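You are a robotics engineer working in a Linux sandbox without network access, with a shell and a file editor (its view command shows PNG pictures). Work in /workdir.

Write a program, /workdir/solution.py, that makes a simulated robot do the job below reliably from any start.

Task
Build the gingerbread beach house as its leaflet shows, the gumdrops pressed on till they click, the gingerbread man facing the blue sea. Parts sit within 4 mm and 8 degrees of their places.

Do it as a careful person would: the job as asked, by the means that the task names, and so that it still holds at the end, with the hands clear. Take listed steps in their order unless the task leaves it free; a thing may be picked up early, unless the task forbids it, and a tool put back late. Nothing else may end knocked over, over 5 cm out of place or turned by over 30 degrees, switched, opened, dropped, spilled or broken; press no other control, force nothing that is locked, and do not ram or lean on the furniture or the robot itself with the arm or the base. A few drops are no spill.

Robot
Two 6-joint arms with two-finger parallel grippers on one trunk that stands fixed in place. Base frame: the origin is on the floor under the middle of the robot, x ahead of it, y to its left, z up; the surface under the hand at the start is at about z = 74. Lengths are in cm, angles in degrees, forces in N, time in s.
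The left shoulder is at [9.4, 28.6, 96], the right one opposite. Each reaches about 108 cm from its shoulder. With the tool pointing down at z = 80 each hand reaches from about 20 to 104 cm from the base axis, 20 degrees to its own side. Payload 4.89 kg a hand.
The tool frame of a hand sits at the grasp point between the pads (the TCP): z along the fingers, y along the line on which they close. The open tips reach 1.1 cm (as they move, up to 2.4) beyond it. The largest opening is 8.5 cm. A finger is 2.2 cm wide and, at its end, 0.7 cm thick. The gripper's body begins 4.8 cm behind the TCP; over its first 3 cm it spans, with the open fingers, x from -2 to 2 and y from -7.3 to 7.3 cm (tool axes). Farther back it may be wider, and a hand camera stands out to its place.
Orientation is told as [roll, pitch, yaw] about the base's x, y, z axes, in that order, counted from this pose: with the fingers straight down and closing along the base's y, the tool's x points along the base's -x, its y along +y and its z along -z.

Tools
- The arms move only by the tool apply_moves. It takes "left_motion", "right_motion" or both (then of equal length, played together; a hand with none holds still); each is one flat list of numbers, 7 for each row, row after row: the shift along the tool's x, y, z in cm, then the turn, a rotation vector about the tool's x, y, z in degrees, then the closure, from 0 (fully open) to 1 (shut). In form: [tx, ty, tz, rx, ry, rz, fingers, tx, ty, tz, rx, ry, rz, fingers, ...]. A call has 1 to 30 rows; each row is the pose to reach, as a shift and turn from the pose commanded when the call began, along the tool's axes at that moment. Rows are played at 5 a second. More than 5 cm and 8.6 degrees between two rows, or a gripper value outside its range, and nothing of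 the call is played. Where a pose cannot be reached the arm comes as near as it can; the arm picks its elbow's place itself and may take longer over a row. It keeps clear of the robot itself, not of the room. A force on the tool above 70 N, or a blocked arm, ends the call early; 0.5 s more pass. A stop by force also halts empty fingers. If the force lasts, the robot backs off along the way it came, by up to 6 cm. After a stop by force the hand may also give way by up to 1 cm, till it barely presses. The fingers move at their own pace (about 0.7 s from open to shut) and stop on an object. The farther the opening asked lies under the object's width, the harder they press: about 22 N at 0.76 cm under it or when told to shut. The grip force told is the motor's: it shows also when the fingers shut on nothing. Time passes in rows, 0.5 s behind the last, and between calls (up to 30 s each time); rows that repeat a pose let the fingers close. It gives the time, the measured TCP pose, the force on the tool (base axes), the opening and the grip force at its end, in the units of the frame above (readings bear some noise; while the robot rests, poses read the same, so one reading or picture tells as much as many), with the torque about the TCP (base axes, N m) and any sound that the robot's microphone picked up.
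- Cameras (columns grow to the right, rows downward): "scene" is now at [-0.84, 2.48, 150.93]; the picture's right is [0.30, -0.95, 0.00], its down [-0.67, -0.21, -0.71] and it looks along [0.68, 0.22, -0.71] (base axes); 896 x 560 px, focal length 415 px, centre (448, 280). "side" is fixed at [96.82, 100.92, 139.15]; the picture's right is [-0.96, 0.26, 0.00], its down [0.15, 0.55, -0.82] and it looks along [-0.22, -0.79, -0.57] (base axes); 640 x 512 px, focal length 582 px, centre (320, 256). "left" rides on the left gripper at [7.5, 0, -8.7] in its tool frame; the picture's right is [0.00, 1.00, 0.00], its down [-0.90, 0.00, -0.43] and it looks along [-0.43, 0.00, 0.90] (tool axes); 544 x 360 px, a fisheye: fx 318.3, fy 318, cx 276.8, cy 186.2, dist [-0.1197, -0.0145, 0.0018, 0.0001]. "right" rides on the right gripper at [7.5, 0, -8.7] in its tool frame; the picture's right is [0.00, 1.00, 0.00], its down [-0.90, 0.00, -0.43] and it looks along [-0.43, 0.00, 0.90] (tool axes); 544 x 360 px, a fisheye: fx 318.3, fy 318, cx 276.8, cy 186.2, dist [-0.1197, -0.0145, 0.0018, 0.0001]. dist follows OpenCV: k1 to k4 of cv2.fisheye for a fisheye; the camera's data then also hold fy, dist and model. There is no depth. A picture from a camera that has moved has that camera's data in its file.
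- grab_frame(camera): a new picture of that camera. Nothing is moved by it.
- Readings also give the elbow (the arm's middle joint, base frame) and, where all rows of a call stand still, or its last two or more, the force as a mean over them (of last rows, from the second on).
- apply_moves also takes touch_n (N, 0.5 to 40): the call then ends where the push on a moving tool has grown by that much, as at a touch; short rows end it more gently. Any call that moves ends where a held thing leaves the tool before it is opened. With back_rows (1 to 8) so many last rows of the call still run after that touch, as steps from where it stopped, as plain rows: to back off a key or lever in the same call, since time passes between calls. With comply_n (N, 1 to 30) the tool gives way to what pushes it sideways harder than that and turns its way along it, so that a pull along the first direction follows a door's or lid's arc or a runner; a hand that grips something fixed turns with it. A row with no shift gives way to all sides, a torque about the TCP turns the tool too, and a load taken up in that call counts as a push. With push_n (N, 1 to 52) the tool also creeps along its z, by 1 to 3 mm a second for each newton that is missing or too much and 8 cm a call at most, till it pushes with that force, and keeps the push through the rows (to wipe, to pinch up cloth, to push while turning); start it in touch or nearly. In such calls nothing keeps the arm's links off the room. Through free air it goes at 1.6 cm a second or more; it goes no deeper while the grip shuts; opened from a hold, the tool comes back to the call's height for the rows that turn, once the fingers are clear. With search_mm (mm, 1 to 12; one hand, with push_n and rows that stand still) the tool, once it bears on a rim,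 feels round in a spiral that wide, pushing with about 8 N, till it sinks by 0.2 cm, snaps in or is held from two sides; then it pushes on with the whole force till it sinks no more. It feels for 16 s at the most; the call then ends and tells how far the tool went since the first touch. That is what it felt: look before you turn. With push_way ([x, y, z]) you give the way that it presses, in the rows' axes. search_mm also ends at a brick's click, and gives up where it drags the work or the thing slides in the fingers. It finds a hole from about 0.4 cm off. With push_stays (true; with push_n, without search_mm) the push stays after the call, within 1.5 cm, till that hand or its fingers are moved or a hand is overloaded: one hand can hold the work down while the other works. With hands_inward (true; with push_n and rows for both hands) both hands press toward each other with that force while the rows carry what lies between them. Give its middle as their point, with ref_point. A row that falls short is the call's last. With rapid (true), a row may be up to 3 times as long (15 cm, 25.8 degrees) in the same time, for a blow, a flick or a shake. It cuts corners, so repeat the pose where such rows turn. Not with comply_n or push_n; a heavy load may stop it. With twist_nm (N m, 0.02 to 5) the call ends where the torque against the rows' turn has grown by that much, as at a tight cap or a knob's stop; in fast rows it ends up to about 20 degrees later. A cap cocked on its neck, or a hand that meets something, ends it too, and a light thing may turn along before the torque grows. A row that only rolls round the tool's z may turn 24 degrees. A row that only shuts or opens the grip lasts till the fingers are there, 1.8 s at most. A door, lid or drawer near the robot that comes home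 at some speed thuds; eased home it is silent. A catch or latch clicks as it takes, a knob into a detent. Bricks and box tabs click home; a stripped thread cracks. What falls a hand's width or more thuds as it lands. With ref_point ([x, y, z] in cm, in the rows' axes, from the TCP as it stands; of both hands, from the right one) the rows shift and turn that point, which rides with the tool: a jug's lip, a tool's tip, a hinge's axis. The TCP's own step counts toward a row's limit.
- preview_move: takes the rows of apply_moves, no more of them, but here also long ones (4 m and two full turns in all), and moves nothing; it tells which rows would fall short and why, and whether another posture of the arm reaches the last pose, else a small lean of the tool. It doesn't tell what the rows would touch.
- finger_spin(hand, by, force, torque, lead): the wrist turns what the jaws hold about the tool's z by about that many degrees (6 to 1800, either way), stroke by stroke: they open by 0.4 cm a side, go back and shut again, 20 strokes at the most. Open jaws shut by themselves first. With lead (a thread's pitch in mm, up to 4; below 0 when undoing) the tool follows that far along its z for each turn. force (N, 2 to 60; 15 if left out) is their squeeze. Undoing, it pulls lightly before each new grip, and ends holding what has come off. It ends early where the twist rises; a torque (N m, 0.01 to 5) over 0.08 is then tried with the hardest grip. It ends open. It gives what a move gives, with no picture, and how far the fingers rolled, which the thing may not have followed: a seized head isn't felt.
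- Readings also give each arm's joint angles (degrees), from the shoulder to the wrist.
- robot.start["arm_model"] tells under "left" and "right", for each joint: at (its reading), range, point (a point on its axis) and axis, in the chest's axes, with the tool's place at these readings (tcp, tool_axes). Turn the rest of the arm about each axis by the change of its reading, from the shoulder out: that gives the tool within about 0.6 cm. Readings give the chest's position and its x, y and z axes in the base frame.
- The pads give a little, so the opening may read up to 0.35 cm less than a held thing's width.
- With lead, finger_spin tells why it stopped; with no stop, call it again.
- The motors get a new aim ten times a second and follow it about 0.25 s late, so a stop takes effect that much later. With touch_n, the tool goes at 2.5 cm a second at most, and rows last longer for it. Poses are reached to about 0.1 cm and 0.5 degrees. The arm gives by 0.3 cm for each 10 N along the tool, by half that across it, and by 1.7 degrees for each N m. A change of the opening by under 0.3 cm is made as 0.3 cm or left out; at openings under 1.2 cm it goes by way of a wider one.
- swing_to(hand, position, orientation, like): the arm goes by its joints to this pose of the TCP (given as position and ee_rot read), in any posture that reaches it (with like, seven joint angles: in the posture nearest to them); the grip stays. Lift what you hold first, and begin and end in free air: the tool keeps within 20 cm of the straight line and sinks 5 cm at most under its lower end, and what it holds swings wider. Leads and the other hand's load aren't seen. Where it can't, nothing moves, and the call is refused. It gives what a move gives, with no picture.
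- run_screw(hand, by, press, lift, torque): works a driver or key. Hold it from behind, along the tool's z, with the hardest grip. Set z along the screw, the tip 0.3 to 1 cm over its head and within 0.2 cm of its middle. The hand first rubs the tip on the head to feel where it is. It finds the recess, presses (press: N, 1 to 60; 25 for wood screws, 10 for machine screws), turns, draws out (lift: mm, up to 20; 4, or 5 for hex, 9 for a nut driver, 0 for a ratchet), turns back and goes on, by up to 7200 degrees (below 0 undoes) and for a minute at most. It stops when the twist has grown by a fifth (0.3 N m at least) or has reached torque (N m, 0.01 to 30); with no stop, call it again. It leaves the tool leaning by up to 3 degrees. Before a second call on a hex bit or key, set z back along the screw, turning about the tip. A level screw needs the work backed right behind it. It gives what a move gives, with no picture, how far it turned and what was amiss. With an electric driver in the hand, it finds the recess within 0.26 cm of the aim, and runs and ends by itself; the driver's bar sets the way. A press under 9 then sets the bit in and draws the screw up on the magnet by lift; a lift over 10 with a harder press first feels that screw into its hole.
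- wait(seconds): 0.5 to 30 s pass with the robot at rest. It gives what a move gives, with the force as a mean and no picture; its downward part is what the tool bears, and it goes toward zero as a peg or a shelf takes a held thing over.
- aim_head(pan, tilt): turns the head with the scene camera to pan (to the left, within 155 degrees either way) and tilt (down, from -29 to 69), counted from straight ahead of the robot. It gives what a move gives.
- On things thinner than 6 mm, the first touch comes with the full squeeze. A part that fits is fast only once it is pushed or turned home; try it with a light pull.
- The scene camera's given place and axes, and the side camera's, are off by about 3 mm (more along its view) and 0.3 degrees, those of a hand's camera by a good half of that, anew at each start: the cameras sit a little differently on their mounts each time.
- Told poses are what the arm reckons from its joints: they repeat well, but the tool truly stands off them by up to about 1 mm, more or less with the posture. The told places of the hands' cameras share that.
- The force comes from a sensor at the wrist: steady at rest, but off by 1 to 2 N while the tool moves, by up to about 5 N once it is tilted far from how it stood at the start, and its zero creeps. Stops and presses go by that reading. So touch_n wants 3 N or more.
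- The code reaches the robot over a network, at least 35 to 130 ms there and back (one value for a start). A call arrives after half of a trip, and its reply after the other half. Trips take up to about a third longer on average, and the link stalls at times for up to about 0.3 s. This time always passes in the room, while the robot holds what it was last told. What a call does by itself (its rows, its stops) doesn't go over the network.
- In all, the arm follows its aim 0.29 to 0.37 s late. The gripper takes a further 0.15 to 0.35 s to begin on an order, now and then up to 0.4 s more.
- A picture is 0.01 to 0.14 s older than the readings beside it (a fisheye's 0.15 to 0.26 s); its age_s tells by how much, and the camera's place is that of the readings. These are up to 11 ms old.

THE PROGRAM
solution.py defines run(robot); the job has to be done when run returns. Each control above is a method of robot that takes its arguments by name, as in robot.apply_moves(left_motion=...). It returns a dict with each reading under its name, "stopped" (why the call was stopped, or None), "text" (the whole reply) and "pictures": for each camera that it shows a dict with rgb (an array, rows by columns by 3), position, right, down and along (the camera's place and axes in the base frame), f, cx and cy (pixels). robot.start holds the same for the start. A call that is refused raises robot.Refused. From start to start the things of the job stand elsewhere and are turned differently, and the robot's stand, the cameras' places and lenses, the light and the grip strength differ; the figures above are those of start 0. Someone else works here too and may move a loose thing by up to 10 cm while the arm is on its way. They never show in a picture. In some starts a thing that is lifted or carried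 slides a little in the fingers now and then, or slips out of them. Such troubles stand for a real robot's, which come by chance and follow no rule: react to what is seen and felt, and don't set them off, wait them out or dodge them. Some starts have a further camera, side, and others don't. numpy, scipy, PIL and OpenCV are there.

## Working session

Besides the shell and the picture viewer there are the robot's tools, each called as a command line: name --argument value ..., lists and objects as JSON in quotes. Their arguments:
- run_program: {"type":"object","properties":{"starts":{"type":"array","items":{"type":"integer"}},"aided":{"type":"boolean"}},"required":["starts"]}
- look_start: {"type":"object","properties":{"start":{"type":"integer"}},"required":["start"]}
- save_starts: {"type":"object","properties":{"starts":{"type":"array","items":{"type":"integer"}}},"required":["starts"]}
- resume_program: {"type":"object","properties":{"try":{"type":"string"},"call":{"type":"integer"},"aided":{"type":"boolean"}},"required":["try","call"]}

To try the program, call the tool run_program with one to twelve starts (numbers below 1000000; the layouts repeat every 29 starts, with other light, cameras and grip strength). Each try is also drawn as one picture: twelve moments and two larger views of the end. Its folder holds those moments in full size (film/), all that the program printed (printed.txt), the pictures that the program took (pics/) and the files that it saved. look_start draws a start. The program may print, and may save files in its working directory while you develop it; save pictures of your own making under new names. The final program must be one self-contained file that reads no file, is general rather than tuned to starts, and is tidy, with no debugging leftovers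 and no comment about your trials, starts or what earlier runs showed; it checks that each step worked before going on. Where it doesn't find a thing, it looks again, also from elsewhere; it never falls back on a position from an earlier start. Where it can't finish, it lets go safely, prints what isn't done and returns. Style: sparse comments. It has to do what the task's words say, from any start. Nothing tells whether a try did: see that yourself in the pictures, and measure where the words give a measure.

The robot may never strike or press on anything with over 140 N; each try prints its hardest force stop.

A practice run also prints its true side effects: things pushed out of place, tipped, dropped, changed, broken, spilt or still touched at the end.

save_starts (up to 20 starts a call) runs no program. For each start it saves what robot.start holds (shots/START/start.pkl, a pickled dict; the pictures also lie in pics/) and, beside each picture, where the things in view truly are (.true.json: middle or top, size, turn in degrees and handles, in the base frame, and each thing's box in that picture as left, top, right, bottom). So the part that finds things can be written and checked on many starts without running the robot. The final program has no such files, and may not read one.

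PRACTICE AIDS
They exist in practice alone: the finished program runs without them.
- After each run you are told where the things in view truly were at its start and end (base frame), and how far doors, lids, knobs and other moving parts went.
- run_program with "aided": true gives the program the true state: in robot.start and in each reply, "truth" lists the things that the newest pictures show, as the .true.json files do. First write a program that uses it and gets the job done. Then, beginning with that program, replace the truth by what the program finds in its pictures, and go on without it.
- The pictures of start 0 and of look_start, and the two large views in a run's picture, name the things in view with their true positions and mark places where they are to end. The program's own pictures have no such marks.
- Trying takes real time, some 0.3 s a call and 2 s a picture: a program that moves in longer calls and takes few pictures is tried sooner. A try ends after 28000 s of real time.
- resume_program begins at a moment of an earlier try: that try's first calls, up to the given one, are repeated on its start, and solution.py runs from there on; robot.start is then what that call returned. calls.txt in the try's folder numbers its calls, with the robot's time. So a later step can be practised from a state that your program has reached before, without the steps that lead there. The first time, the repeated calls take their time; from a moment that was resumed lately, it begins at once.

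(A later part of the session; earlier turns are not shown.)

```bash
cd /workdir && cat src/40_plan.py
```

```text
# ---------------------------------------------------------------- choosing grasps

TILTS = (0, 8, -8, 14, -14, 20, -20, 26, -26, 32, -32, 38, -38, 44, -44, 50, -50, 56, -56)
SPARE, BACK = 1.2, 3.5
COMFORT = np.array([0.2, 0.7, 0.9, 0.9, 1.2, 1.2, 1.5, 1.5, 1.8])
PAD = np.array(list(itertools.product(np.linspace(-1.1, 1.1, 12), np.linspace(0, 3.7, 38))))


def backed(pose, by):
    return shifted(pose, -by * pose[:3, 2])


def height_along(pose, width, cloud):
    """How far the points near the fingertips reach up along the fingers."""
    tips = apply(pose, (0, 0, tip_depth(width)))
    return ((tips - cloud) @ pose[:3, 2])[np.linalg.norm(cloud - tips, axis=1) < 4].max(initial=0)


def grasp_pose(band, width, yaw, tilt):
    """The tool pose, over a part's origin, whose pads cover the band of heights evenly."""
    sin, cos = np.sin(np.radians(tilt)), np.cos(np.radians(tilt))
    tip = band[0] + 1.1 * abs(sin)
    ahead, heights = PAD[:, 0] * cos - PAD[:, 1] * sin, tip + PAD[:, 0] * sin + PAD[:, 1] * cos
    return frame(yaw=yaw) @ tool((-ahead[heights < band[1]].mean(), 0, tip), 0, tilt) @ frame((0, 0, -tip_depth(width)))


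class Grasp:
    """A tool pose in a part's frame, the part's width there, the fingers' opening for it and its drawback."""

    def __init__(self, pose, width, spare=SPARE, drawback=0.0, rough=False):
        self.pose, self.width, self.opening, self.rough = pose, width, width + spare, rough
        self.drawback = drawback + 3 * (SPARE - spare)


def grasps(kind, pose, snug=False):
    """All grasps from which a part can be stood upright; snug ones are off centre, shallow or barely open."""
    if pose[2, 2] > 0.6 or kind.wing:
        widths = kind.widths
        if None in widths:
            widths = dict.fromkeys(np.arange(0, 360, 7.5 if snug else 15), widths[None])
        low, high = kind.band
        shifts = [(0, 0), (-0.5, 0), (0.5, 0)] + [(0, 1.0)] * (high - low > 2)
        variants = list(itertools.product(shifts, (SPARE, 0.65))) if snug else [((0, 0), SPARE)]
        return [Grasp(frame(yaw=yaw) @ frame((ahead, 0, 0)) @ grasp_pose((low + up, high), width, 0, tilt),
                      width, spare, 3 * abs(ahead) + 5 * up)
                for yaw, width in widths.items() for tilt in TILTS + (4, -4, 11, -11, 17, -17) * snug
                for (ahead, up), spare in variants if not (ahead or up) or abs(tilt) < 35]
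    if not kind.flank or pose[2, 2] < -0.6:
        return []
    width, underside = kind.widths[None], frame(yaw=underside_of(kind, pose))
    tip, tilts = (kind.girth - 0.1, 0, kind.flank), (61, 65) if kind.top < 3 else (40, 46, 52, 58)
    return [Grasp(underside @ tool(tip, 0, tilt) @ frame((1.1, 0, -tip_depth(width)), turn), width, spare)
            for tilt in tilts for turn in (0, 180) for spare in (SPARE, 0.65)]


def underside_of(kind, pose):
    """The direction, about a lying part's z axis, in which its underside faces."""
    angle = np.degrees(np.arctan2(-pose[2, 1], -pose[2, 0]))
    return 90 * np.sign(angle) if kind.symmetry else angle


def lying_grasps(kind, pose):
    """Grasps of a part that has fallen over; a round one that is upside down is taken so as to lay it on its side."""
    if pose[2, 2] < -0.6 and kind.flank:
        width = kind.widths[None]
        over = frame((0, 0, 0.7), roll=180)
        return [Grasp(over @ tool((0, 0, 0), yaw, tilt) @ frame((0, 0, -tip_depth(width))), width)
                for yaw in range(0, 360, 15) for tilt in (42, -42, 48, -48)]
    if abs(pose[2, 2]) > 0.6:
        return []
    lying, band = frame(yaw=underside_of(kind, pose), pitch=-90), (max(0.1 - kind.girth, -0.5), 0.3)
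    return [Grasp(lying @ frame((z, x, 0)) @ grasp_pose(band, width, yaw + turn, tilt), width, spare, rank / 2)
            for rank, (x, z, yaw, width) in enumerate(kind.spans) for turn in (0, 180)
            for tilt in (TILTS[:7] if kind.flank else [0]) for spare in (SPARE, 0.65)]


def rough_grasps(kind, pose):
    """Grasps from above across whatever a part offers as it rests; they hold well enough to carry it into the open."""
    cloud = apply(pose, np.concatenate([solid.surface(0.2) for solid in kind.solids]))
    lowest, options = cloud[:, 2].min() + 0.12, {}
    for yaw in range(0, 180, 10):
        axes = frame(cloud.mean(0) * [1, 1, 0], yaw)
        local = apply(inverse(axes), cloud)
        for x, depth in itertools.product(np.arange(local[:, 0].min(), local[:, 0].max() + 0.3, 0.5), (1.1, 2.0)):
            lane = local[abs(local[:, 0] - x) < 1.5]
            tip = max(lane[:, 2].max() - depth, lowest)
            padded = lane[(abs(lane[:, 0] - x) < 0.8) & (lane[:, 2] > tip + 0.25)]
            if not len(padded):
                continue
            near, far = padded[:, 1].min(), padded[:, 1].max()
            first, second = (padded[abs(padded[:, 1] - y) < 0.06] for y in (near, far))
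            askew = cKDTree(first[:, ::2]).query(second[:, ::2])[0].min() / max(far - near, 0.1)
            wedge = np.ptp(lane[lane[:, 2] > tip - 0.1, 1]) - (far - near)
            if 0.45 < far - near < FULL_OPENING - 0.7 and askew < 0.8 and wedge < 0.3:
                at, band = axes @ frame((x, (near + far) / 2, 0)), (tip, min(padded[:, 2].max(), tip + 1.5))
                bite = min(first[:, 2].max(), second[:, 2].max()) - tip
                options[yaw, x, tip] = at, band, far - near, bite, abs(x) + 8 * askew + 6 * wedge
    return [Grasp(inverse(pose) @ at @ grasp_pose(band, width, turn, tilt), width, spare,
                  drawback + 10 * max(0.5 - bite + abs(tilt) / 100, 0), True)
            for at, band, width, bite, drawback in options.values() for turn in (0, 180)
            for tilt in (0, 14, -14, 26, -26) for spare in (SPARE, 0.65) if width + spare < FULL_OPENING]


def corner_grasps():
    """Grasps of the deck's handle from any side; they hold well enough to drag it."""
    corners = DECK.solids[1].rings[0]
    return [Grasp(grasp_pose(DECK.band, width, yaw, tilt), width)
            for yaw in range(0, 360, 10) for width in [np.ptp(apply(frame(yaw=-yaw), corners)[:, 1])] for tilt in TILTS]


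def turns(kind):
    count = kind.symmetry or 24
    return [frame(yaw=360 * i / count) for i in range(count)]


class Site:
    """Rates tool poses near some spots: reach, lean, and room on the way down.

    things and clutter are points to keep clear of; floor gives the ground's height under and
    round points; snags are tool poses, each with a radius, at which a grasp has failed before.
    """

    def __init__(self, things, clutter, floor, snags, spots, rise):
        cloud = np.concatenate([things, clutter])
        self.cloud = cloud[cKDTree(spots).query(cloud)[0] < 24]
        self.things, self.floor, self.snags, self.rise, self.costs = things[::4], floor, snags, rise, {}
        self.ground = floor(things, 0).max()

    def cost(self, pose, opening):
        key = (np.round(pose, 2) + 0.0).tobytes(), opening
        if key not in self.costs:
            self.costs[key] = self.rate(pose, opening)
        return self.costs[key]

    def rate(self, pose, opening):
        top = shifted(pose, self.rise * UP)
        snags = sum(np.linalg.norm(snag[:3, 3] - pose[:3, 3]) < radius and abs(snag[:3, 1] @ pose[:3, 1]) > 0.95
                    for snag, radius in self.snags)
        if not all(map(reachable, (pose, top, backed(pose, BACK)))) or pose[2, 2] > -0.4 or snags > 1:
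            return np.inf
        tips = fingertips(pose, opening)
        if (tips[:, 2] < self.floor(tips, 0.1) - 0.05).any():
            return np.inf
        rooms = np.full(len(COMFORT), 2.0)
        rooms[-1] = min(height_over(pose, opening, self.ground)[1] - 0.5,
                        wrist_room(pose, self.things, self.ground + 4))
        hover = backed(top, BACK)
        for passed in (pose, backed(pose, 2.5), backed(pose, 5),
                       top, backed(top, BACK / 2), hover, shifted(hover, 3 * UP)):
            rooms = np.minimum(rooms, clearances(passed, opening, self.cloud))
            if rooms.min() <= 0.1:
                return np.inf
        stretch, _, roll = posture(top)
        tightness = (np.maximum(1 - rooms / COMFORT, 0) ** 2).max()
        low_camera = max(-pose[2, 0] - 0.45, 0)
        doubts = snags + int((tips[:, 2] < self.floor(tips, 0.5) - 0.05).any())
        return ((leaning(pose) / 30) ** 2 + 4 * low_camera + 8 * tightness + 6 * doubts
                + max(stretch - 78, 0) / 3 + abs(roll) / 200)


def best_grasp(options, own, pose, places, here, there):
    """The cheapest (cost, grasp, place) that works both where the part is and where it goes."""
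    rated = [(here.cost(pose @ grasp.pose, grasp.opening) + grasp.drawback, grasp) for grasp in options]
    best = (np.inf, None, None)
    for cost, grasp in sorted(rated, key=lambda entry: entry[0]):
        if cost >= best[0]:
            break
        if clearances(grasp.pose, grasp.opening, own).min() > 0.08:
            for place in places:
                total = cost + there.cost(place @ grasp.pose, grasp.opening)
                if total < best[0]:
                    best = (total, grasp, place)
    return best
```

```bash
cd /workdir && cat src/50_task.py
```

```text
# ---------------------------------------------------------------- the workshop: finding and moving things


class Part:
    """A part where it was last seen; below floor it is hidden, and it comes free when lifted by sunk."""

    def __init__(self, kind, pose, share, floor):
        self.kind, self.pose, self.share, self.floor = kind, pose, share, floor
        self.sunk = max(floor - self.cloud()[:, 2].min(), 0)
        self.home, self.step, self.place, self.lost = None, None, None, False

    def cloud(self):
        return apply(self.pose, self.kind.cloud)

    def middle(self):
        return apply(self.pose, self.kind.middle)


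class Workshop:
    """Knows where things are and moves the hand among them."""

    def __init__(self, robot):
        self.robot = robot
        self.hand, self.helper = Hand(robot, "left"), Hand(robot, "right")
        self.mount = inverse(self.hand.pose) @ View(robot.start["pictures"]["left"]).told
        self.fix, self.balance = np.eye(4), 1.0
        self.ground = TABLE + MAT
        self.board = self.mat = self.table = self.held = self.passed = self.in_hand = self.grasp = None
        self.snags, self.misfits, self.first_scan, self.rescan, self.stale = [], Counter(), [], [], False
        self.parts, self.fixed, self.clutter = [], [np.zeros((1, 3))], np.zeros((0, 3))

    def things(self, but=None):
        helper = [hand_cloud(self.helper.pose, self.helper.width)] if self.passed else []
        return np.concatenate(self.fixed + helper + [self.others(but)])

    def others(self, but):
        clouds = [part.cloud() for part in self.parts if part is not but and not part.lost]
        return np.concatenate([np.zeros((1, 3))] + clouds)

    def unblocked(self, views, part):
        target, others = part.cloud(), self.others(part)
        return [view.unblocked(target, others) for view in views]

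    def floor(self, points, margin):
        return self.ground - MAT * (outside_by(self.mat, points) > margin)

    def site(self, but, spots, rise):
        return Site(self.things(but), self.clutter, self.floor, self.snags, np.array(spots), rise)

    # ---- moving

    def room_check(self):
        """A test of whether the hand and its load have room at a pose."""
        things, opening = self.things(self.held), max(self.hand.opening, self.hand.width)
        cloud = np.concatenate([things, self.clutter])
        tree = cKDTree(cloud)
        load = apply(self.in_hand, self.held.kind.cloud[::3]) if self.held else np.zeros((0, 3))

        def clear(pose):
            carried = apply(pose, load)
            return (min(height_over(pose, opening, self.ground)) > 1.0 and clearances(pose, opening, cloud).min() > 1.0
                    and wrist_room(pose, things[::4], self.ground + 4) > 0 and (carried[:, 2] > self.ground + 1.5).all()
                    and np.isinf(tree.query(carried, distance_upper_bound=1.5)[0]).all())

        return clear

    def go(self, poses, **options):
        """Follows the poses; any stop is a setback."""
        done = self.hand.follow(poses, **options)
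        self.check_hold()
        if not done:
            raise Setback("the hand was stopped on its way")

    def check_hold(self):
        if self.held and not self.hand.holds():
            part, self.held = self.held, None
            part.pose, part.lost = self.hand.pose @ self.in_hand, True
            raise Setback(f"the {part.kind.name} left the fingers")

    def travel(self, goal):
        """Goes up, across and down, no higher than the things on the way call for."""
        start, clear = self.hand.pose, self.room_check()
        for lift in np.arange(0, 27, 1.5):
            level = min(start[2, 3], goal[2, 3]) + lift
            first, last = (within_reach(shifted(pose, max(level - pose[2, 3], 0) * UP)) for pose in (start, goal))
            if all(clear(within_reach(pose)) for pose in between(first, last, 1.5)):
                break
        rise = between(start, first, 3) if difference(start, first)[0] > 0.01 else []
        self.go(rise + [within_reach(pose) for pose in between(first, last, 4)] + between(last, goal, 2.5) + [goal])

    # ---- looking

    def snap(self):
        view = View(self.robot.grab_frame(camera="left")["pictures"]["left"], self.balance)
        view.pose = view.told @ self.fix
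        view.hide_fingers(view.told @ inverse(self.mount), self.hand.width)
        return view

    def look_from(self, pose):
        clear = self.room_check()
        for _ in range(20):
            pose = within_reach(pose)
            if clear(pose):
                break
            pose = shifted(pose, UP)
        self.travel(pose)
        return self.snap()

    def look_at(self, point, yaw, distance, tilt=0):
        """Takes a picture with the camera aimed at the point."""
        for more in range(0, 22, 3):
            pose = tool((0, 0, 0), yaw, tilt + more * np.sign(np.cos(np.radians(yaw))))
            pose = shifted(pose, point - apply(pose @ self.mount, (0, 0, distance)))
            if reachable(pose, 0.5):
                break
        return self.look_from(pose)

    def beside(self, pose):
        """A pose some way to the side, for a second view of what lies under this one."""
        clear = self.room_check()
        sides = [shifted(pose @ frame((0, y, 0)), 2 * UP) for y in (-8, 8)]
        return min(sides, key=lambda side: (not reachable(side), not clear(side), difference(side, self.hand.pose)[0]))

    def spot_board(self, slices):
        slices.free[outside_by(self.mat, slices.points) > 0] = 0
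        matches = slices.find(BOARD, frame((0, 0, self.ground + BOARD.stand)))
        if not matches:
            raise Trouble("the board is not in sight")
        return matches[0][1]

    def glance(self):
        """Finds the mat and the board roughly, with the head's camera."""
        view = View(self.robot.grab_frame(camera="scene")["pictures"]["scene"])
        balance_on_mat([view])
        slices = Slices([view], frame((75, 20, 0)), 100, 120, 0.5)
        self.mat = slices.mat(self.ground)
        return self.spot_board(slices)

    def find_board(self):
        """Finds the board and calibrates the hand's camera on it; gives the views taken."""
        self.helper.move(tool(RIGHT_ASIDE, 0))
        self.travel(tool(ASIDE, 0))
        board = self.glance()
        for _ in range(3):
            aimed = board
            views = [self.look_at(apply(aimed, (3.6, -0.8, 0)), yaw, distance, tilt) for yaw, distance, tilt in (
                (100, 24, 0), (55, 23, -10), (5, 23, 0), (-45, 22, -15), (-45, 27, 15), (-100, 23, 0), (-150, 24, -10))]
            self.balance *= balance_on_mat(views)
            board = self.spot_board(Slices(views, aimed, 64, 64))
            self.balance *= balance_on_sand(views, board)
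            board = refine(BOARD.openings, board, views, freedom(1.5, (0, 0, 5)), 1.2)[0]
            board, fix, share = calibrate(board, views)
            log('board', board[:3, 3], heading(board), fix[:3, 3], share, difference(aimed, board))
            if share > 0.8 and difference(aimed, board)[0] < 5:
                self.board, self.fix, self.ground = board, fix, board[2, 3] - BOARD.stand
                self.fixed = [apply(board, BOARD.cloud)]
                return views
        raise Trouble("the board was not found")

    def mat_frame(self):
        """The mat's middle, with x along its length, and its length and width."""
        sides = np.roll(self.mat, -1, 0) - self.mat
        lengths = np.linalg.norm(sides, axis=1)
        long = sides[lengths.argmax()]
        centre = frame((*self.mat.mean(0), self.ground), np.degrees(np.arctan2(long[1], long[0])))
        return centre @ frame(yaw=180 * (centre[0, 1] < 0)), lengths.max(), lengths.min()

    def over_mat(self, views, margin, cell=0.25):
        centre, length, width = self.mat_frame()
        return Slices(views, centre, length + 2 * margin, width + 2 * margin, cell)

    def scan_mat(self):
        """Looks the whole mat over from three directions."""
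        centre, length, width = self.mat_frame()
        spots = [(0.4, 0.25, 0), (0.35, -0.3, 0), (0.1, -0.1, 0), (-0.25, -0.25, 0)]
        spots += [(x, y, 90) for y, order in ((0.25, 1), (-0.25, -1)) for x in np.linspace(0.4, -0.4, 5)[::order]]
        spots += [(0.42, -0.25, 180), (0.3, 0.25, 180), (0.05, -0.3, 180),
                  (-0.3, -0.35, 180), (-0.35, -0.05, 180), (-0.3, 0.2, 180)]
        return [self.look_at(apply(centre, (x * length, y * width, 0)), (heading(centre) + turn + 180) % 360 - 180, 29)
                for x, y, turn in spots]

    def credible(self, part):
        """Whether a fitted part rests on something and is not inside a known thing."""
        cloud = part.cloud()
        gaps = cKDTree(self.others(None) if part.floor else self.things()).query(cloud)[0]
        least, most = ((cloud[:, 2] - self.floor(cloud, margin)).min() for margin in (0.5, -0.5))
        rests = part.floor or (most > -0.6 and min(least, gaps.min()) < 0.45)
        if self.table is not None and self.table.query(part.middle()[:2])[0] > 1.5 + part.kind.size / 5:
            return False
        downward = np.argsort(-cloud[:, 2])
        skyline = downward[np.unique(np.round(cloud[downward, :2] / 0.6), axis=0, return_index=True)[1]]
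        return rests and np.mean(gaps[skyline[cloud[skyline, 2] > np.median(cloud[:, 2])]] < 0.35) < 0.15

    def is_new(self, part):
        """Whether a fitted part is more than a pattern that the first scan showed there already."""
        then, now = (refine(part.kind.shapes, part.pose, nearest_views(views, part.middle(), 7), freedom(0.1, 1), 0.25,
                            frame(part.middle()), part.floor, telling=0.7)[1]
                     for views in (self.first_scan, self.rescan))
        log('new?', then, now, unkit(part.middle()))
        return not self.rescan or then < max(0.25, 0.7 * now)

    def sightings(self, kind, views, matches, count, least=0.5):
        """The likeliest parts of a kind, not known yet, among matches (score, pose, floor; None for any attitude)."""
        rated = []
        for score, pose, floor in matches:
            near = self.unblocked(nearest_views(views, apply(pose, kind.middle), 7), Part(kind, pose, 0, 0.0))
            fits = [Part(kind, *fit, floor or 0.0) for fit in settle(kind, pose, near, floor)] if len(near) >= 2 else []
            rated += [(score * part.share ** 4, part) for part in fits if self.credible(part)][:1]
        log('sightings', kind.name, [(round(float(m), 2), round(float(p.share), 2), round(np.degrees(np.arccos(p.pose[2, 2].clip(-1, 1))))) for m, p in sorted(rated, key=lambda e: -e[0])[:4]])
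        found = []
        for _, part in sorted(rated, key=lambda entry: -entry[0]):
            known = [other for other in self.parts + found if other.kind is kind and not other.lost]
            apart = all(np.linalg.norm(other.middle() - part.middle()) > 1.2 + kind.girth for other in known)
            if len(found) < count and part.share > least and apart and self.is_new(part):
                found.append(part)
        for part in found:
            if kind is MAN:
                part.pose = face_forward(part.pose, nearest_views(views, part.middle(), 14))
            elif kind is RIDGE:
                part.pose = part.pose @ frame(roll=np.degrees(np.arctan2(-part.pose[2, 1], part.pose[2, 2])))
            part.home = part.pose if part.floor else None
        return found

    def as_packed(self, kind):
        floor = 0.0 if kind.holder is None else self.ground + min(HOLDER + 0.15, kind.top + 0.4)
        return frame((0, 0, self.ground + kind.stand)), floor

    def survey(self, views):
        """Finds the parts of the kit and what stands round the mat."""
        scan = self.scan_mat()
        slices = self.over_mat(views + scan, 7)
        self.mat = slices.mat(self.ground)
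        slices.free[outside_by(self.mat, slices.points) > 6] = 0
        slices.exclude(self.fixed[0])
        for kind in (DECK, ROOF, PALM, GABLE, WALL, SURFBOARD, TRUNK, MAN, STILT, RIDGE, RED_DROP, GREEN_DROP):
            count = sum(step.kind is kind for step in STEPS)
            for part in self.sightings(kind, slices.views, slices.matches(kind, [self.as_packed(kind)], count), count):
                log('found', kind.name, part.share, unkit(part.pose[:3, 3]), heading(part.pose), np.degrees(np.arccos(part.pose[2, 2].clip(-1, 1))))
                self.parts.append(part)
                slices.exclude(part.cloud())
                if part.home is not None:
                    self.fixed.append(apply(part.home, kind.holder))
        self.first_scan = [view.without(self.others(None), 0.4) for view in scan]
        self.map_clutter(self.over_mat(slices.views, 20, 1.0))

    def map_clutter(self, slices):
        """Whatever is not bare table beside and behind the mat counts as tall."""
        for part in self.parts:
            slices.exclude(part.cloud(), 2.0)
        behind = apply(inverse(slices.centre), slices.points)[..., 1] > 3 - self.mat_frame()[2] / 2
        taken = (slices.cut("sand", self.ground - MAT) < 0.45) & (outside_by(self.mat, slices.points) > 1)
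        self.table = cKDTree(slices.points[ndimage.binary_opening(~taken), :2])
        depth = ndimage.distance_transform_edt(ndimage.binary_opening(taken & behind & (slices.free > 0), iterations=2))
        self.clutter = np.concatenate([
            slices.points[(depth >= ring) & (depth < ring + 1.2)] * [1, 1, 0] + (self.ground + height) * UP
            for height in range(0, 33, 2) for ring in [max(1, (height - 6) / 2.5)]])

    def look_alikes(self, kind, scan):
        """Points of the known things that show in a kind's colour."""
        clouds = [apply(self.board, SEA.surface(0.4))] + self.fixed[1:]
        clouds += [part.cloud() for part in self.parts if not part.lost]
        return np.concatenate([np.zeros((1, 3))] + [cloud for cloud in clouds if 0.6 < sum(
            pick(view.map(kind.tint), view.project(cloud)).mean() for view in nearest_views(scan, cloud.mean(0), 4))])

    def resting(self, kind):
        """A kind's rests on each level that it may have come down on, and the one in its holder."""
        levels = [self.ground - MAT, self.ground, self.board[2, 3], self.board[2, 3] + FLOOR]
        rests = [shifted(rest, level * UP) for rest in kind.rests() for level in levels]
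        return [(rest, None if kind.size > 2 else 0.0) for rest in rests] + [self.as_packed(kind)]

    def level_of(self, step):
        """The height under which a step's part is hidden in its place."""
        return self.board[2, 3] + FLOOR * (step.base is DECK) - 0.01

    def open_steps(self):
        return [step for step in STEPS if not any(part.step is step for part in self.parts)]

    def hunches(self, kind):
        """Matches for a lost part that has come down in its holder, or in or on its place."""
        matches = [(0.3, part.home, self.as_packed(kind)[1])
                   for part in self.parts if part.kind is kind and part.home is not None]
        for step in [step for step in self.open_steps() if step.kind is kind][:1]:
            place = self.board @ step.place
            matches += [(0.3, place, self.level_of(step)), (0.3, shifted(place, step.rim * UP), 0.0)]
        return matches

    def examine(self, kind, spot, views, masked):
        """The part, if any, that the views show resting round a spot; masked are the views without known things."""
        side, tree = 1.6 * kind.size + 7, cKDTree(self.things())
        slices = Slices(masked, frame(spot), side, side, 0.2 if kind.size < 9 else 0.3)
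        slices.free[np.linalg.norm((slices.points - spot)[..., :2], axis=2) > 2 + kind.size / 3] = 0
        matches = slices.matches(kind, self.resting(kind), 1)
        matches += [match for match in self.hunches(kind) if np.linalg.norm(apply(match[1], kind.middle) - spot) < 3]
        if kind.size > 2:
            heights = np.arange(round(self.ground - 1.6, 1), spot[2] + 0.7 * kind.size + 2, slices.cell)
            blocked = lambda points: ((points[..., 2] < self.floor(points, 0) - 0.2)
                                      | (tree.query(points, distance_upper_bound=0.3)[0] < 1))
            matches += [(*match, None) for match in slices.fill(kind, heights, blocked, 10)]
        return self.sightings(kind, views, matches, 1, 0.36)

    def likely_spots(self, kind, scan, alike):
        """Where the scan shows a kind's colour that neither the look-alikes nor the first scan explain."""
        masked = [view.without(alike, 0.45) for view in scan]
        for view, before in zip(masked, self.first_scan):
            view.before = before if self.rescan else None
        slices = self.over_mat(masked, 14, 0.3)
        slices.free[self.table.query(slices.points[..., :2])[0] > 1.5] = 0
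        matches = slices.matches(kind, self.resting(kind), 3) + self.hunches(kind)
        rated = [(part.share, part.middle()) for part in self.sightings(kind, scan, matches, 2, 0.3)]
        for spot in slices.blobs(kind, self.ground, 5):
            if max(rated, key=lambda entry: entry[0], default=[0])[0] < 0.65:
                found = self.examine(kind, spot, scan, nearest_views(masked, spot, 9))
                rated += [(part.share, part.middle()) for part in found] or [(0, spot)]
        return [spot for _, spot in sorted(rated, key=lambda entry: -entry[0])]

    def search(self, kind, scan, part=None):
        """Looks for a missing part all over the table, closely at likely spots; a find replaces the lost part."""
        alike, found, tried = self.look_alikes(kind, scan), [], []
        self.rescan = scan if part else []
        for spot in self.likely_spots(kind, scan, alike):
            if all(fit.share < 0.55 for fit in found) and all(np.linalg.norm(spot - other) > 2.5 for other in tried):
                tried.append(spot)
                views = [self.look_at(spot, yaw, 23, tilt)
                         for yaw, tilt in ((-150, 10), (-100, 20), (-50, 0), (0, 20), (50, 10), (100, 20))]
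                views += nearest_views(scan, spot, 3)
                found += self.examine(kind, spot, views, [view.without(alike, 0.35) for view in views])
        for best in sorted(found, key=lambda fit: fit.share)[-1:]:
            if part:
                self.parts.remove(part)
                best.home = part.home
                if np.linalg.norm(best.middle() - part.middle()) < 0.3:
                    best.share = min(best.share, part.share) / 2
            log('refound', kind.name, best.share, unkit(best.middle()), heading(best.pose), np.degrees(np.arccos(best.pose[2, 2].clip(-1, 1))))
            self.parts.append(best)

    def spares(self, kind):
        if self.passed:
            return [self.passed]
        return [part for part in self.parts if part.kind is kind and not part.step and not part.lost]

    def take_stock(self, wanted=None):
        """Looks the table over again; searches for parts that have moved, and for one wanted but never seen."""
        self.hand.opening, self.stale = FULL_OPENING, False
        log('SCAN', self.robot.pics)
        scan = [self.look_from(view.told @ inverse(self.mount)) for view in self.first_scan]
        loose = [part for part in self.parts if part.lost or not (part.step or part is self.passed)]
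        for part in sorted(loose, key=lambda part: not part.lost):
            if not part.lost:
                views = self.unblocked(nearest_views(scan, part.middle(), 7), part)
                share = refine(part.kind.shapes, part.pose, views, freedom(0.2, 2), 0.4,
                               frame(part.middle()), part.floor)[1]
                log('stock', part.kind.name, share, part.share)
                part.lost = share < 0.55 * part.share
            if part.lost:
                self.search(part.kind, scan, part)
        if sum(part.kind is wanted for part in self.parts) < sum(step.kind is wanted for step in STEPS):
            self.search(wanted, scan)
```

```bash
cd /workdir && head -c 29000 src/60_build.py
```

```text
# ---------------------------------------------------------------- building

PECKS = [(0, 0), (0.13, 0), (-0.13, 0), (0.07, 0.12), (-0.07, -0.12), (-0.07, 0.12), (0.07, -0.12),
         (0.26, 0), (-0.26, 0), (0.2, 0.13), (-0.2, -0.13), (-0.2, 0.13), (0.2, -0.13),
         (0, 0.24), (0, -0.24), (0.4, 0), (-0.4, 0)]


class Builder(Workshop):
    """Carries the leaflet's steps out."""

    def base_of(self, step):
        return next((part for part in self.parts if part.kind is step.base and part.step), None)

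    def frame_of(self, step):
        """The board's frame as the part that carries this step tells it."""
        base = self.base_of(step)
        if base is None:
            return self.board
        if base.kind is DECK:
            told = base.pose @ inverse(base.step.place)
            turn = (heading(told) - heading(self.board) + 90) % 180 - 90
            return frame((*told[:2, 3], self.board[2, 3]), heading(self.board) + turn)
        top = (0, 0, base.kind.top)
        return shifted(self.board, (apply(base.pose, top) - apply(self.board @ base.step.place, top)) * [1, 1, 0])

    # ---- planning

    def plan(self, part, places, rim, extra=()):
        """The best (cost, grasp, place) for taking a part to one of the places."""
        here = self.site(part, [part.middle()], part.sunk + 0.5)
        there = self.site(part, [place[:3, 3] for place in places], rim + 1.2)
        for snug in (False, True):
            options = [*grasps(part.kind, part.pose, snug), *extra]
            best = best_grasp(options, part.kind.cloud, part.pose, places, here, there)
            if best[0] < 6:
                break
        return best

    def free_places(self, part, pose, share=1.0):
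        """Roomy places on the mat, in easy reach, for a part turned from pose by a share of the way to rest."""
        kind, rest = part.kind, part.kind.eased(pose, share)
        tree = cKDTree(self.things(part)[:, :2])
        outline = kind.cloud[::len(kind.cloud) // 60 + 1]
        grid = itertools.product(*(np.arange(lo, hi, 2.5) for lo, hi in zip(self.mat.min(0), self.mat.max(0))))
        rated = []
        for spot in (spot for spot in grid if outside_by(self.mat, np.array(spot)) < -2):
            for yaw in range(0, 360, 30):
                place = frame((*spot, self.ground), yaw) @ rest
                points = apply(place, outline)
                room = min(tree.query(points[:, :2])[0].min(), 2 - outside_by(self.mat, points).max(),
                           max(4.0, 0.7 * kind.top))
                far = np.linalg.norm(place[:2, 3] - SHOULDER[:2])
                if room > 0.8:
                    rated.append((max(far - 80, 0) / 8 + np.linalg.norm(place[:2, 3] - pose[:2, 3]) / 25 - room, place))
        places = [place for _, place in sorted(rated, key=lambda entry: entry[0])[:200]]
        if kind.flank and places:
            site = self.site(part, [place[:3, 3] for place in places], 0.5)
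            places.sort(key=lambda place: all(site.cost(place @ grasp.pose, grasp.opening) > 4
                                              for grasp in grasps(kind, place)))
        return [place @ turn for place in places[:10] for turn in turns(kind)] if pose[2, 2] < -0.6 else places[:36]

    # ---- handling

    def look_again(self, part, hover):
        """Goes to hover over a part, measures it closely and checks that it is still there."""
        kind = part.kind
        first = self.look_from(self.beside(hover))
        self.travel(hover)
        views = self.unblocked([first, self.snap()], part)
        level = leaning(part.pose) < 2
        pose, share = refine(kind.shapes, part.pose, views, freedom((0.3, 0.3, 0.1), (0.2, 0.2, 2) if level else 3),
                             0.35, frame(part.middle()), part.floor)
        log('relook', share, agreement(kind, pose, views[-1], part.floor), part.share, pose[:3, 3] - part.pose[:3, 3], rotation_vector(pose @ inverse(part.pose)))
        if min(share, agreement(kind, pose, views[-1], part.floor)) < 0.68 * part.share:
            part.lost = True
            raise Setback(f"the {kind.name} is not where it was")
        if share > 0.45:
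            part.pose = pose

    def reach_for(self, part, grasp):
        """Brings the open fingers round a part."""
        hand, kind = self.hand, part.kind
        over = height_along(part.pose @ grasp.pose, grasp.width, part.cloud())
        hand.opening = max(grasp.opening, 3.5)
        self.look_again(part, within_reach(backed(part.pose @ grasp.pose, over + 3)))
        goal, hand.opening = part.pose @ grasp.pose, grasp.opening
        self.go(between(hand.pose, backed(goal, over + 0.8), 1.5) + [backed(goal, over + 0.8)])
        hand.follow([backed(goal, by) for by in np.arange(over + 0.3, 0, -0.5)] + [goal] * 2, touch_n=5)
        log('at grasp', (goal - hand.pose)[:3, 3])
        self.grasp = grasp
        if difference(hand.pose, goal)[0] > 0.35:
            part.lost = True
            self.snags.append((goal, 0.4))
            raise Setback(f"the fingers did not get round the {kind.name}")

    def fetch(self, part, grasp):
        """Grips a part and lifts it clear."""
        hand, kind = self.hand, part.kind
        self.reach_for(part, grasp)
        hand.grip(max(grasp.width - kind.squeeze, GENTLEST))
        missed = not (hand.holds() and abs(hand.width - grasp.width + 0.08) < 0.3) or hand.stopped
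        if missed or grasp.rough:
            self.snags.append((hand.pose, 1.6 if grasp.rough else 0.4))
        if missed:
            part.lost = True
            raise Setback(f"the fingers missed the {kind.name}")
        self.held, self.in_hand = part, inverse(hand.pose) @ part.pose
        self.in_hand[1, 3] = inverse(grasp.pose)[1, 3]
        log.watch = kind.name
        self.dismiss_helper()
        top = shifted(hand.pose, (part.sunk + 0.5) * UP)
        part.floor, part.sunk, clear = 0.0, 0.0, within_reach(backed(top, BACK))
        self.go(between(hand.pose, top, 0.6) + between(top, clear, 1.5))

    def hand_over(self, slanted):
        """Passes the held cookie to the right hand, which then holds it upright for a new grip."""
        part, helper = self.held, self.helper
        x, z, tilt = part.kind.wing
        wing = tool((x, 0, z), 0, tilt) @ frame((0, 0, -tip_depth(0.6)))
        self.travel(slanted @ inverse(self.in_hand))
        helper.opening, self.passed = 2.4, part
        helper.move(backed(MEETING @ SLANT @ wing, 9), rest=1)
        if helper.move(MEETING @ SLANT @ wing, step=0.6, rest=2, touch_n=5):
            helper.grip(GENTLEST)
        if not helper.holds():
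            self.dismiss_helper()
            raise Setback(f"the right hand missed the {part.kind.name}")
        self.release(slanted, 0.0, 0.0)
        self.go(between(self.hand.pose, backed(self.hand.pose, 14), 3))
        helper.move(MEETING @ wing, rest=1)
        part.pose, part.share = helper.pose @ inverse(MEETING @ SLANT @ wing) @ slanted, 0.3
        if not helper.holds():
            part.lost = True
            self.dismiss_helper()
            raise Setback(f"the {part.kind.name} left the right hand")

    def dismiss_helper(self):
        if self.passed:
            self.helper.grip(2.4)
            self.helper.move(backed(self.helper.pose, 9), step=1.5)
            self.helper.move(tool(RIGHT_ASIDE, 0))
            self.passed = None

    def hover_over(self, place, rim):
        """Carries the held part over its place; a flat one is measured anew in the fingers."""
        kind = self.held.kind
        self.travel(within_reach(backed(shifted(place @ inverse(self.in_hand), (rim + 1.2) * UP), BACK)))
        view = self.snap()
        if kind.girth > 2:
            carried = view.told @ inverse(self.mount)
            pose, share = refine(kind.shapes, carried @ self.in_hand, [view], freedom((0.3, 0.08, 0.3), (0.7, 3, 0.7)),
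                                 0.6, carried @ frame((0, 0, 2)), squash=0.03)
            slid, turned = difference(carried @ self.in_hand, pose)
            log('in hand', share, (inverse(carried) @ pose - self.in_hand)[:3, 3], rotation_vector(inverse(carried) @ pose @ inverse(self.in_hand)))
            if share > 0.6 and (slid > 0.25 or turned > 2):
                self.in_hand = inverse(carried) @ pose
        return view

    def turn_true(self, place):
        """Turns the held part on its pin by as much as it has twisted in the fingers."""
        pose, share = refine(self.held.kind.shapes, place, [self.snap()], freedom(0.1, (1, 1, 8)), 0.7)
        error = rotation_vector(inverse(pose) @ place)[2]
        log('twisted', share, error)
        if share > 0.45 and abs(error) > 3.5:
            self.go(between(self.hand.pose, place @ frame(yaw=error) @ inverse(place) @ self.hand.pose, 1.0))

    def lower(self, place, rim):
        """Feels the held part down into its place; gives how far short it stopped, or None on the rim."""
        hand, kind = self.hand, self.held.kind
        seat = place @ inverse(self.in_hand)
        ahead = unit(np.cross(seat[:3, 1], UP))
        entered, slid = min(rim, 2.4) - 0.45, 0.0

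        def short():
            self.check_hold()
            return hand.pose[2, 3] - seat[2, 3] - slid

        def sink(along, across, start, end=-0.4):
            offset, raised = along * ahead + across * np.cross(UP, ahead), shifted(hand.pose, (start - short()) * UP)
            rise = between(hand.pose, raised, 0.4) + [raised] if start > short() else []
            heights = np.linspace(start + slid, end, max(int((start + slid - end) / 0.2), 0) + 2)
            hand.follow(rise + [shifted(seat, offset + height * UP) for height in heights], touch_n=4)
            log('short', (along, across), short(), (hand.pose - seat)[:2, 3])

        def coax():
            if short() > min(entered, 0.3):
                hand.push_down(6, rows=10, comply_n=1.5)
                log('short', 'pushed', short(), (hand.pose - seat)[:2, 3])

        arrived = hand.follow(between(hand.pose, shifted(seat, (rim + 1.2) * UP), 0.5), touch_n=6)
        sink(0, 0, short() + (-0.2 if arrived else 0.6), rim + 0.3)
        if not hand.stopped:
            sink(0, 0, short(), 0.0 if kind is RIDGE and not rim else -0.4)
        if short() > rim + 2.2:
            return None
        # The grip narrows the deck, so that it may drop over its pins only when let go.
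        if not rim or kind is DECK:
            return short()
        coax()
        if short() > entered and kind is not WALL:
            # The face beside the hole tells how far the part has slid down in the fingers.
            sink(0, 0.5, short() + rim + 0.4)
            slid = max(short() - rim, 0)
            self.in_hand = inverse(shifted(seat, slid * UP)) @ place
        deepest = np.inf
        for along, across in PECKS:
            if short() > entered:
                sink(along, across, max(short(), rim) + 0.4)
                if short() < deepest - 0.12:
                    coax()
                deepest = min(deepest, short())
        return short() if short() <= entered else None

    def let_go(self, part):
        hand = self.hand
        clear = backed(hand.pose, height_along(hand.pose, hand.width, part.cloud()) + 3)
        hand.grip(self.grasp.opening)
        self.go([within_reach(pose) for pose in between(hand.pose, clear, 1.2) + [clear] * 2])

    def release(self, place, floor, sunk):
        part, self.held = self.held, None
        part.pose, part.floor, part.sunk = place, floor, sunk
        log.watch = None
        if part.kind.wing:
            # Between barely open fingers a cookie comes to rest upright.
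            self.hand.grip(self.hand.width + 0.45)
        self.let_go(part)

    def put_aside(self):
        """Puts the held part back in its holder or down on the mat."""
        part = self.held
        pose = self.hand.pose @ self.in_hand
        for places, rim in (([] if part.home is None else [part.home @ turn for turn in turns(part.kind)], HOLDER),
                            (self.free_places(part, pose), 0), (self.free_places(part, pose, 0.5), 0)):
            if places:
                site = self.site(part, [place[:3, 3] for place in places], rim + 1.2)
                rated = [(site.cost(place @ inverse(self.in_hand), self.grasp.opening), place) for place in places]
                cost, place = min(rated, key=lambda entry: entry[0])
                if cost < np.inf and self.set_down(place, rim):
                    return
        raise Trouble(f"there is no place to put the {part.kind.name} down")

    def set_down(self, place, rim):
        self.hover_over(place, rim)
        if self.lower(place, rim) is None:
            self.go(between(self.hand.pose, within_reach(shifted(self.hand.pose, 2 * UP)), 0.5))
            return False
        self.release(place, self.as_packed(self.held.kind)[1] if rim else 0.0, rim)
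        self.stale = True
        return True

    def press(self, part, high, forces):
        """Presses on a part's top with the shut fingers, harder till it clicks; gives how high it then stands."""
        hand = self.hand
        top, rise = apply(part.pose, (0, 0, part.kind.top)), max(high, 0.5) + 1.2
        site = self.site(part, [top], rise)
        poses = [tool(top, yaw, tilt) @ frame((0, 0, -tip_depth(0)))
                 for yaw in range(-180, 180, 15) for tilt in TILTS[:7]]
        now = tool_angles(hand.pose)
        goal = min(poses, key=lambda pose: site.cost(pose, 0.0) + np.linalg.norm(tool_angles(pose) - now) / 90)
        hand.opening = 0.0
        self.travel(shifted(goal, rise * UP))
        touched = not hand.move(shifted(goal, -0.5 * UP), step=0.25, rest=1, touch_n=4)
        for force in forces:
            if touched and "snap" not in hand.heard:
                hand.push_down(force)
        high = hand.pose[2, 3] - goal[2, 3]
        log('pressed', high, hand.heard)
        self.go([within_reach(shifted(hand.pose, up * UP)) for up in (0.5, 1.2, 2.5)])
        hand.opening = 3.5
        self.go([within_reach(shifted(hand.pose, 1.5 * UP))] * 4)
        return high

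    def drag(self, deck):
        """Draws the deck nearer, where no square grip reaches its handle; tells whether it could."""
        hand, site = self.hand, self.site(deck, [deck.middle()], 0.5)
        inward = np.degrees(np.arctan2(*(SHOULDER - deck.middle())[1::-1]))
        tree, cloud = cKDTree(self.things(deck)[:, :2]), deck.cloud()[::5]
        shifts = [frame(yaw=inward + turn)[:3, 0] * length
                  for length in (4.5, 3) for turn in (0, 15, -15, 30, -30, 45, -45)]
        for shift in (shift for shift in shifts if tree.query((cloud + shift)[:, :2])[0].min() > 1.5):
            place = shifted(deck.pose, shift)
            grasp = best_grasp(corner_grasps(), DECK.cloud, deck.pose, [place], site, site)[1]
            if grasp is not None:
                log('\nSTEP drag', tool_angles(deck.pose @ grasp.pose), grasp.width, shift)
                self.reach_for(deck, grasp)
                for opening in np.arange(grasp.width - 0.3, 1.1, -0.32):
                    if hand.squeeze < 5:
                        hand.grip(opening)
                hand.move(shifted(hand.pose, shift), step=0.4, rest=1, touch_n=8)
                deck.pose, deck.lost, self.stale = place, True, True
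                self.let_go(deck)
                return True
        return False

    def sits(self, part, place, views, least):
        """Fits a part where it was left; tells whether the views show it in its place."""
        kind, centre, views = part.kind, frame(part.middle()), self.unblocked(views, part)
        spread = freedom(0.4, (3, 3, 3 if kind.symmetry else 0))
        pose, part.share = refine(kind.shapes, part.pose, views, spread, 0.5, centre, part.floor)
        held_still = refine(kind.shapes, place, views, freedom(0.03, 0.4), 0.2, centre, part.floor)[1]
        off = apply(pose, kind.middle) - apply(place, kind.middle)
        log('placed', part.share, off @ self.board[:3, :3], rotation_vector(pose @ inverse(place)) @ self.board[:3, :3], held_still)
        slack = 0.42 if kind in (DECK, GABLE, WALL) else min(0.28 + 0.05 * self.misfits[kind], 0.42)
        fits = (np.hypot(*off[:2]) < slack and abs(off[2]) < 0.42 and difference(place, pose)[1] < 6
                and part.share > least)
        if not fits and held_still > max(0.82 * part.share, least - 0.03):
            pose, fits = place, True
        if part.share > 0.6:
            part.pose = pose
        return fits

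    def inspect(self, part, place, views):
        """Checks that a part sits in its place, from more sides where the views leave doubt."""
        if self.sits(part, place, views, 0.58):
            return
        yaw = tool_angles(self.hand.pose)[0]
        views = views + [self.look_at(part.middle(), (yaw + turn + 180) % 360 - 180, 22) for turn in (70, -70)]
        if self.sits(part, place, views, 0.45):
            return
        part.lost = part.share <= 0.6
        if part.lost:
            self.take_stock()
        if not part.lost or part not in self.parts:
            self.misfits[part.kind] += 1
            raise Setback(f"the {part.kind.name} does not sit in its place")
        part.lost = False
        print(f"The {part.kind.name} cannot be made out in its place, nor anywhere else.")

    # ---- the steps

    def obstacles(self, step):
        """The loose parts that lie on or over a step's place."""
        tree = cKDTree(apply(self.board @ step.place, step.kind.cloud)[:, :2])
        loose = [part for part in self.parts if not (part.step or part.lost or self.passed)]
        return [part for part in loose if tree.query(part.cloud()[:, :2])[0].min() < 0.3]

    def candidates(self, step):
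        return [part for part in self.obstacles(step) if part.kind is step.kind] or self.spares(step.kind)

    def choose(self, step):
        """The free part that is easiest to bring to the step's place, with its plan."""
        if self.stale or not self.spares(step.kind):
            self.take_stock(step.kind)
        if not self.spares(step.kind):
            raise Trouble(f"the {step.kind.name} is nowhere to be seen")
        places = [shifted(self.frame_of(step) @ step.place, step.drop * UP) @ turn for turn in turns(step.kind)]
        plans = [(part, self.plan(part, places, step.rim)) for part in self.candidates(step)]
        return min(plans, key=lambda entry: entry[1][0])

    def ways_to_rearrange(self, part):
        """Yields (places, rim, further grasps), the best way first."""
        kind, lying = part.kind, lying_grasps(part.kind, part.pose)
        if part.home is not None and difference(part.home, part.pose)[0] > 1:
            yield [part.home @ turn for turn in turns(kind) + [frame(yaw=180)]], HOLDER, []
        if kind.wing and abs(part.pose[2, 1]) > 0.7 and kind is self.open_steps()[0].kind:
            yield [MEETING @ SLANT @ frame(yaw=yaw) for yaw in (0, 180)], 0, lying
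        if not kind.wing:
            yield self.free_places(part, part.pose), 0, lying
        if not part.floor and part is not self.passed:
            rough = rough_grasps(kind, part.pose)
            for share in (1.0, 0.5, 0.0):
                yield self.free_places(part, part.pose, share), 0, rough

    def rearrange(self, part):
        """Brings a part to where it is easier to take; tells whether a grasp for that was found."""
        for places, rim, extra in self.ways_to_rearrange(part):
            _, grasp, place = self.plan(part, places, rim, extra) if places else (0, None, None)
            if grasp is not None:
                log('\nSTEP rearrange', part.kind.name, unkit(part.middle()), unkit(place[:3, 3]), tool_angles(part.pose @ grasp.pose), tool_angles(place @ grasp.pose), grasp.drawback, grasp.width, len(extra))
                self.fetch(part, grasp)
                if difference(place, MEETING)[0] < 1:
                    self.hand_over(place)
                elif not self.set_down(place, rim):
                    raise Setback(f"the {part.kind.name} could not be put down")
                return True
        return False

    def make_room(self, part):
        """Sets a neighbour aside that keeps the hand from a part; tells whether there was one."""
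        kind, pose = part.kind, part.pose
        options = grasps(kind, pose, True) + lying_grasps(kind, pose) + rough_grasps(kind, pose)
        loose = [other for other in self.parts if not (other.step or other.lost or other is part)]
        for other in sorted(loose, key=lambda other: np.linalg.norm(other.middle() - part.middle()))[:4]:
            other.lost = True
            site = self.site(part, [part.middle()], part.sunk + 0.5)
            other.lost = False
            if any(site.cost(pose @ grasp.pose, grasp.opening) < np.inf for grasp in options) and self.rearrange(other):
                return True
        return False

    def attempt(self, step):
        """Tries a step once; tells whether it is done."""
        kind = step.kind
        for ridge in (part for part in self.parts if part.kind is RIDGE and kind is ROOF and not part.lost):
            if ridge.pose[2, 3] > self.ground + APEX:
                ridge.step = None
                if self.rearrange(ridge):
                    return False
        part, (cost, grasp, place) = self.choose(step)
        if grasp is None and not self.passed:
            self.stale = True
            part, (cost, grasp, place) = self.choose(step)
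        if any(self.rearrange(other) for other in self.obstacles(step) if other.kind is not kind):
            return False
        if cost > 9 and kind is DECK and part.pose[2, 3] < self.ground + 0.5 and self.drag(part):
            return False
        if grasp is None:
            spares = self.candidates(step)
            if any(map(self.rearrange, spares)) or any(map(self.make_room, spares)):
                return False
            raise Trouble(f"the {kind.name} cannot be gripped where it lies")
        log('\nSTEP', kind.name, cost, unkit(part.pose[:3, 3]), tool_angles(part.pose @ grasp.pose), tool_angles(place @ grasp.pose), grasp.drawback)
        self.fetch(part, grasp)
        self.hand.heard = ""
        view = self.hover_over(place, step.rim)
        if step.base is BOARD:
            board, share = refine(BOARD.openings, self.board, [view], freedom((0.05, 0.05, 0), (0, 0, 0.1)), 0.25,
                                  frame(place[:3, 3]))
            log('board again', share, (board @ inverse(self.board) @ place - place)[:3, 3])
            if share > 0.4:
                place = board @ inverse(self.board) @ place
        short = self.lower(place, step.rim)
        if short is None:
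            raise Setback(f"the {kind.name} did not go into its place")
        if kind is PALM:
            self.turn_true(place)
        elif kind is SURFBOARD:
            # Let go just over the slot's floor, it settles upright and cannot jam askew.
            self.go([shifted(self.hand.pose, 0.3 * UP)] * 2)
        place, short = shifted(place, -step.drop * UP), short + step.drop
        self.release(place, self.level_of(step), step.rim)
        if kind in (RED_DROP, GREEN_DROP):
            short = self.press(part, short, (12, 18, 26, 36, 48))
        elif step.rim and short > 0.3:
            short = self.press(part, short, (6,))
        if step.rim and short > 0.4:
            part.pose = shifted(place, short * UP)
        if "snap" not in self.hand.heard or kind not in (RED_DROP, GREEN_DROP):
            self.inspect(part, place, [self.snap(), self.look_from(self.beside(self.hand.pose))])
        part.step, part.place = step, place
        return True

    def recover(self):
        """Frees the hand after a setback."""
        hand = self.hand
        if self.held:
            hand.move(within_reach(shifted(hand.pose, 2 * UP)), step=0.5, touch_n=8)
            self.check_hold()
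            self.put_aside()
        else:
            hand.grip(max(hand.opening, hand.width + SPARE))
            hand.move(within_reach(backed(hand.pose, 4)), step=1.0)
        if self.passed:
            self.helper.grip(GENTLEST)
            self.passed.lost = not self.helper.holds()
            if self.passed.lost:
                self.dismiss_helper()

    def carry_out(self, step):
        upset = False
        for _ in range(14):
            try:
                if upset:
                    self.recover()
                upset = False
                if self.attempt(step):
                    return
            except Setback as why:
                print(f"Trying again: {why}.")
                log('SETBACK', why)
                upset = self.stale = True
        raise Trouble(f"the {step.kind.name} would not go into its place")

    def review(self):
        """Looks the finished work over; a loose part that has left its place counts as not done."""
        self.hand.opening = FULL_OPENING
        views = [self.look_at(apply(self.board, spot), yaw, 27, tilt) for spot, yaw, tilt in (
            ((11, -2, 6), 60, 0), ((11, -2, 6), -20, 10), ((5, 0, 9), -45, 0),
            ((0, 0, 11), -45, -10), ((0, 0, 11), -120, 0))]
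        for part in list(self.parts):
            if part.step and part.kind in (ROOF, RIDGE, TRUNK, PALM, MAN, SURFBOARD):
                log('review', part.kind.name)
                try:
                    self.inspect(part, part.place, views)
                except Setback as why:
                    print(f"Trying again: {why}.")
                    log('SETBACK', why)
                    part.step = None

    def build(self):
        self.survey(self.find_board())
        for _ in range(3):
            if self.open_steps():
                while self.open_steps():
                    self.carry_out(self.open_steps()[0])
                self.review()

    def withdraw(self):
        """Puts down what the hand still holds and takes it away from the work."""
        hand, mishaps = self.hand, (Setback, Trouble, self.robot.Refused)
        with suppress(*mishaps):
            self.recover()
        with suppress(*mishaps):
            if self.held:
                hand.move(shifted(hand.pose, (self.ground - hand.pose[2, 3]) * UP), step=0.4, touch_n=4)
                self.release(hand.pose @ self.in_hand, 0.0, 0.0)
        with suppress(*mishaps):
            self.travel(tool(ASIDE, 0))
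        with suppress(*mishaps):
            if self.passed:
                self.helper.move(tool(MEETING[:3, 3], 0))
                self.helper.move(tool((*MEETING[:2, 3], self.ground), 0), step=0.5, touch_n=4)
                self.dismiss_helper()


def run(robot):
    builder = Builder(robot)
    try:
        builder.build()
    except (Setback, Trouble, robot.Refused) as why:
        print(f"Stopped: {why}.")
        log('TROUBLE', why)
    builder.withdraw()
    undone = [step.kind.name for step in builder.open_steps()]
    print(f"Not done: {', '.join(undone)}." if undone else "The beach house is built.")
```

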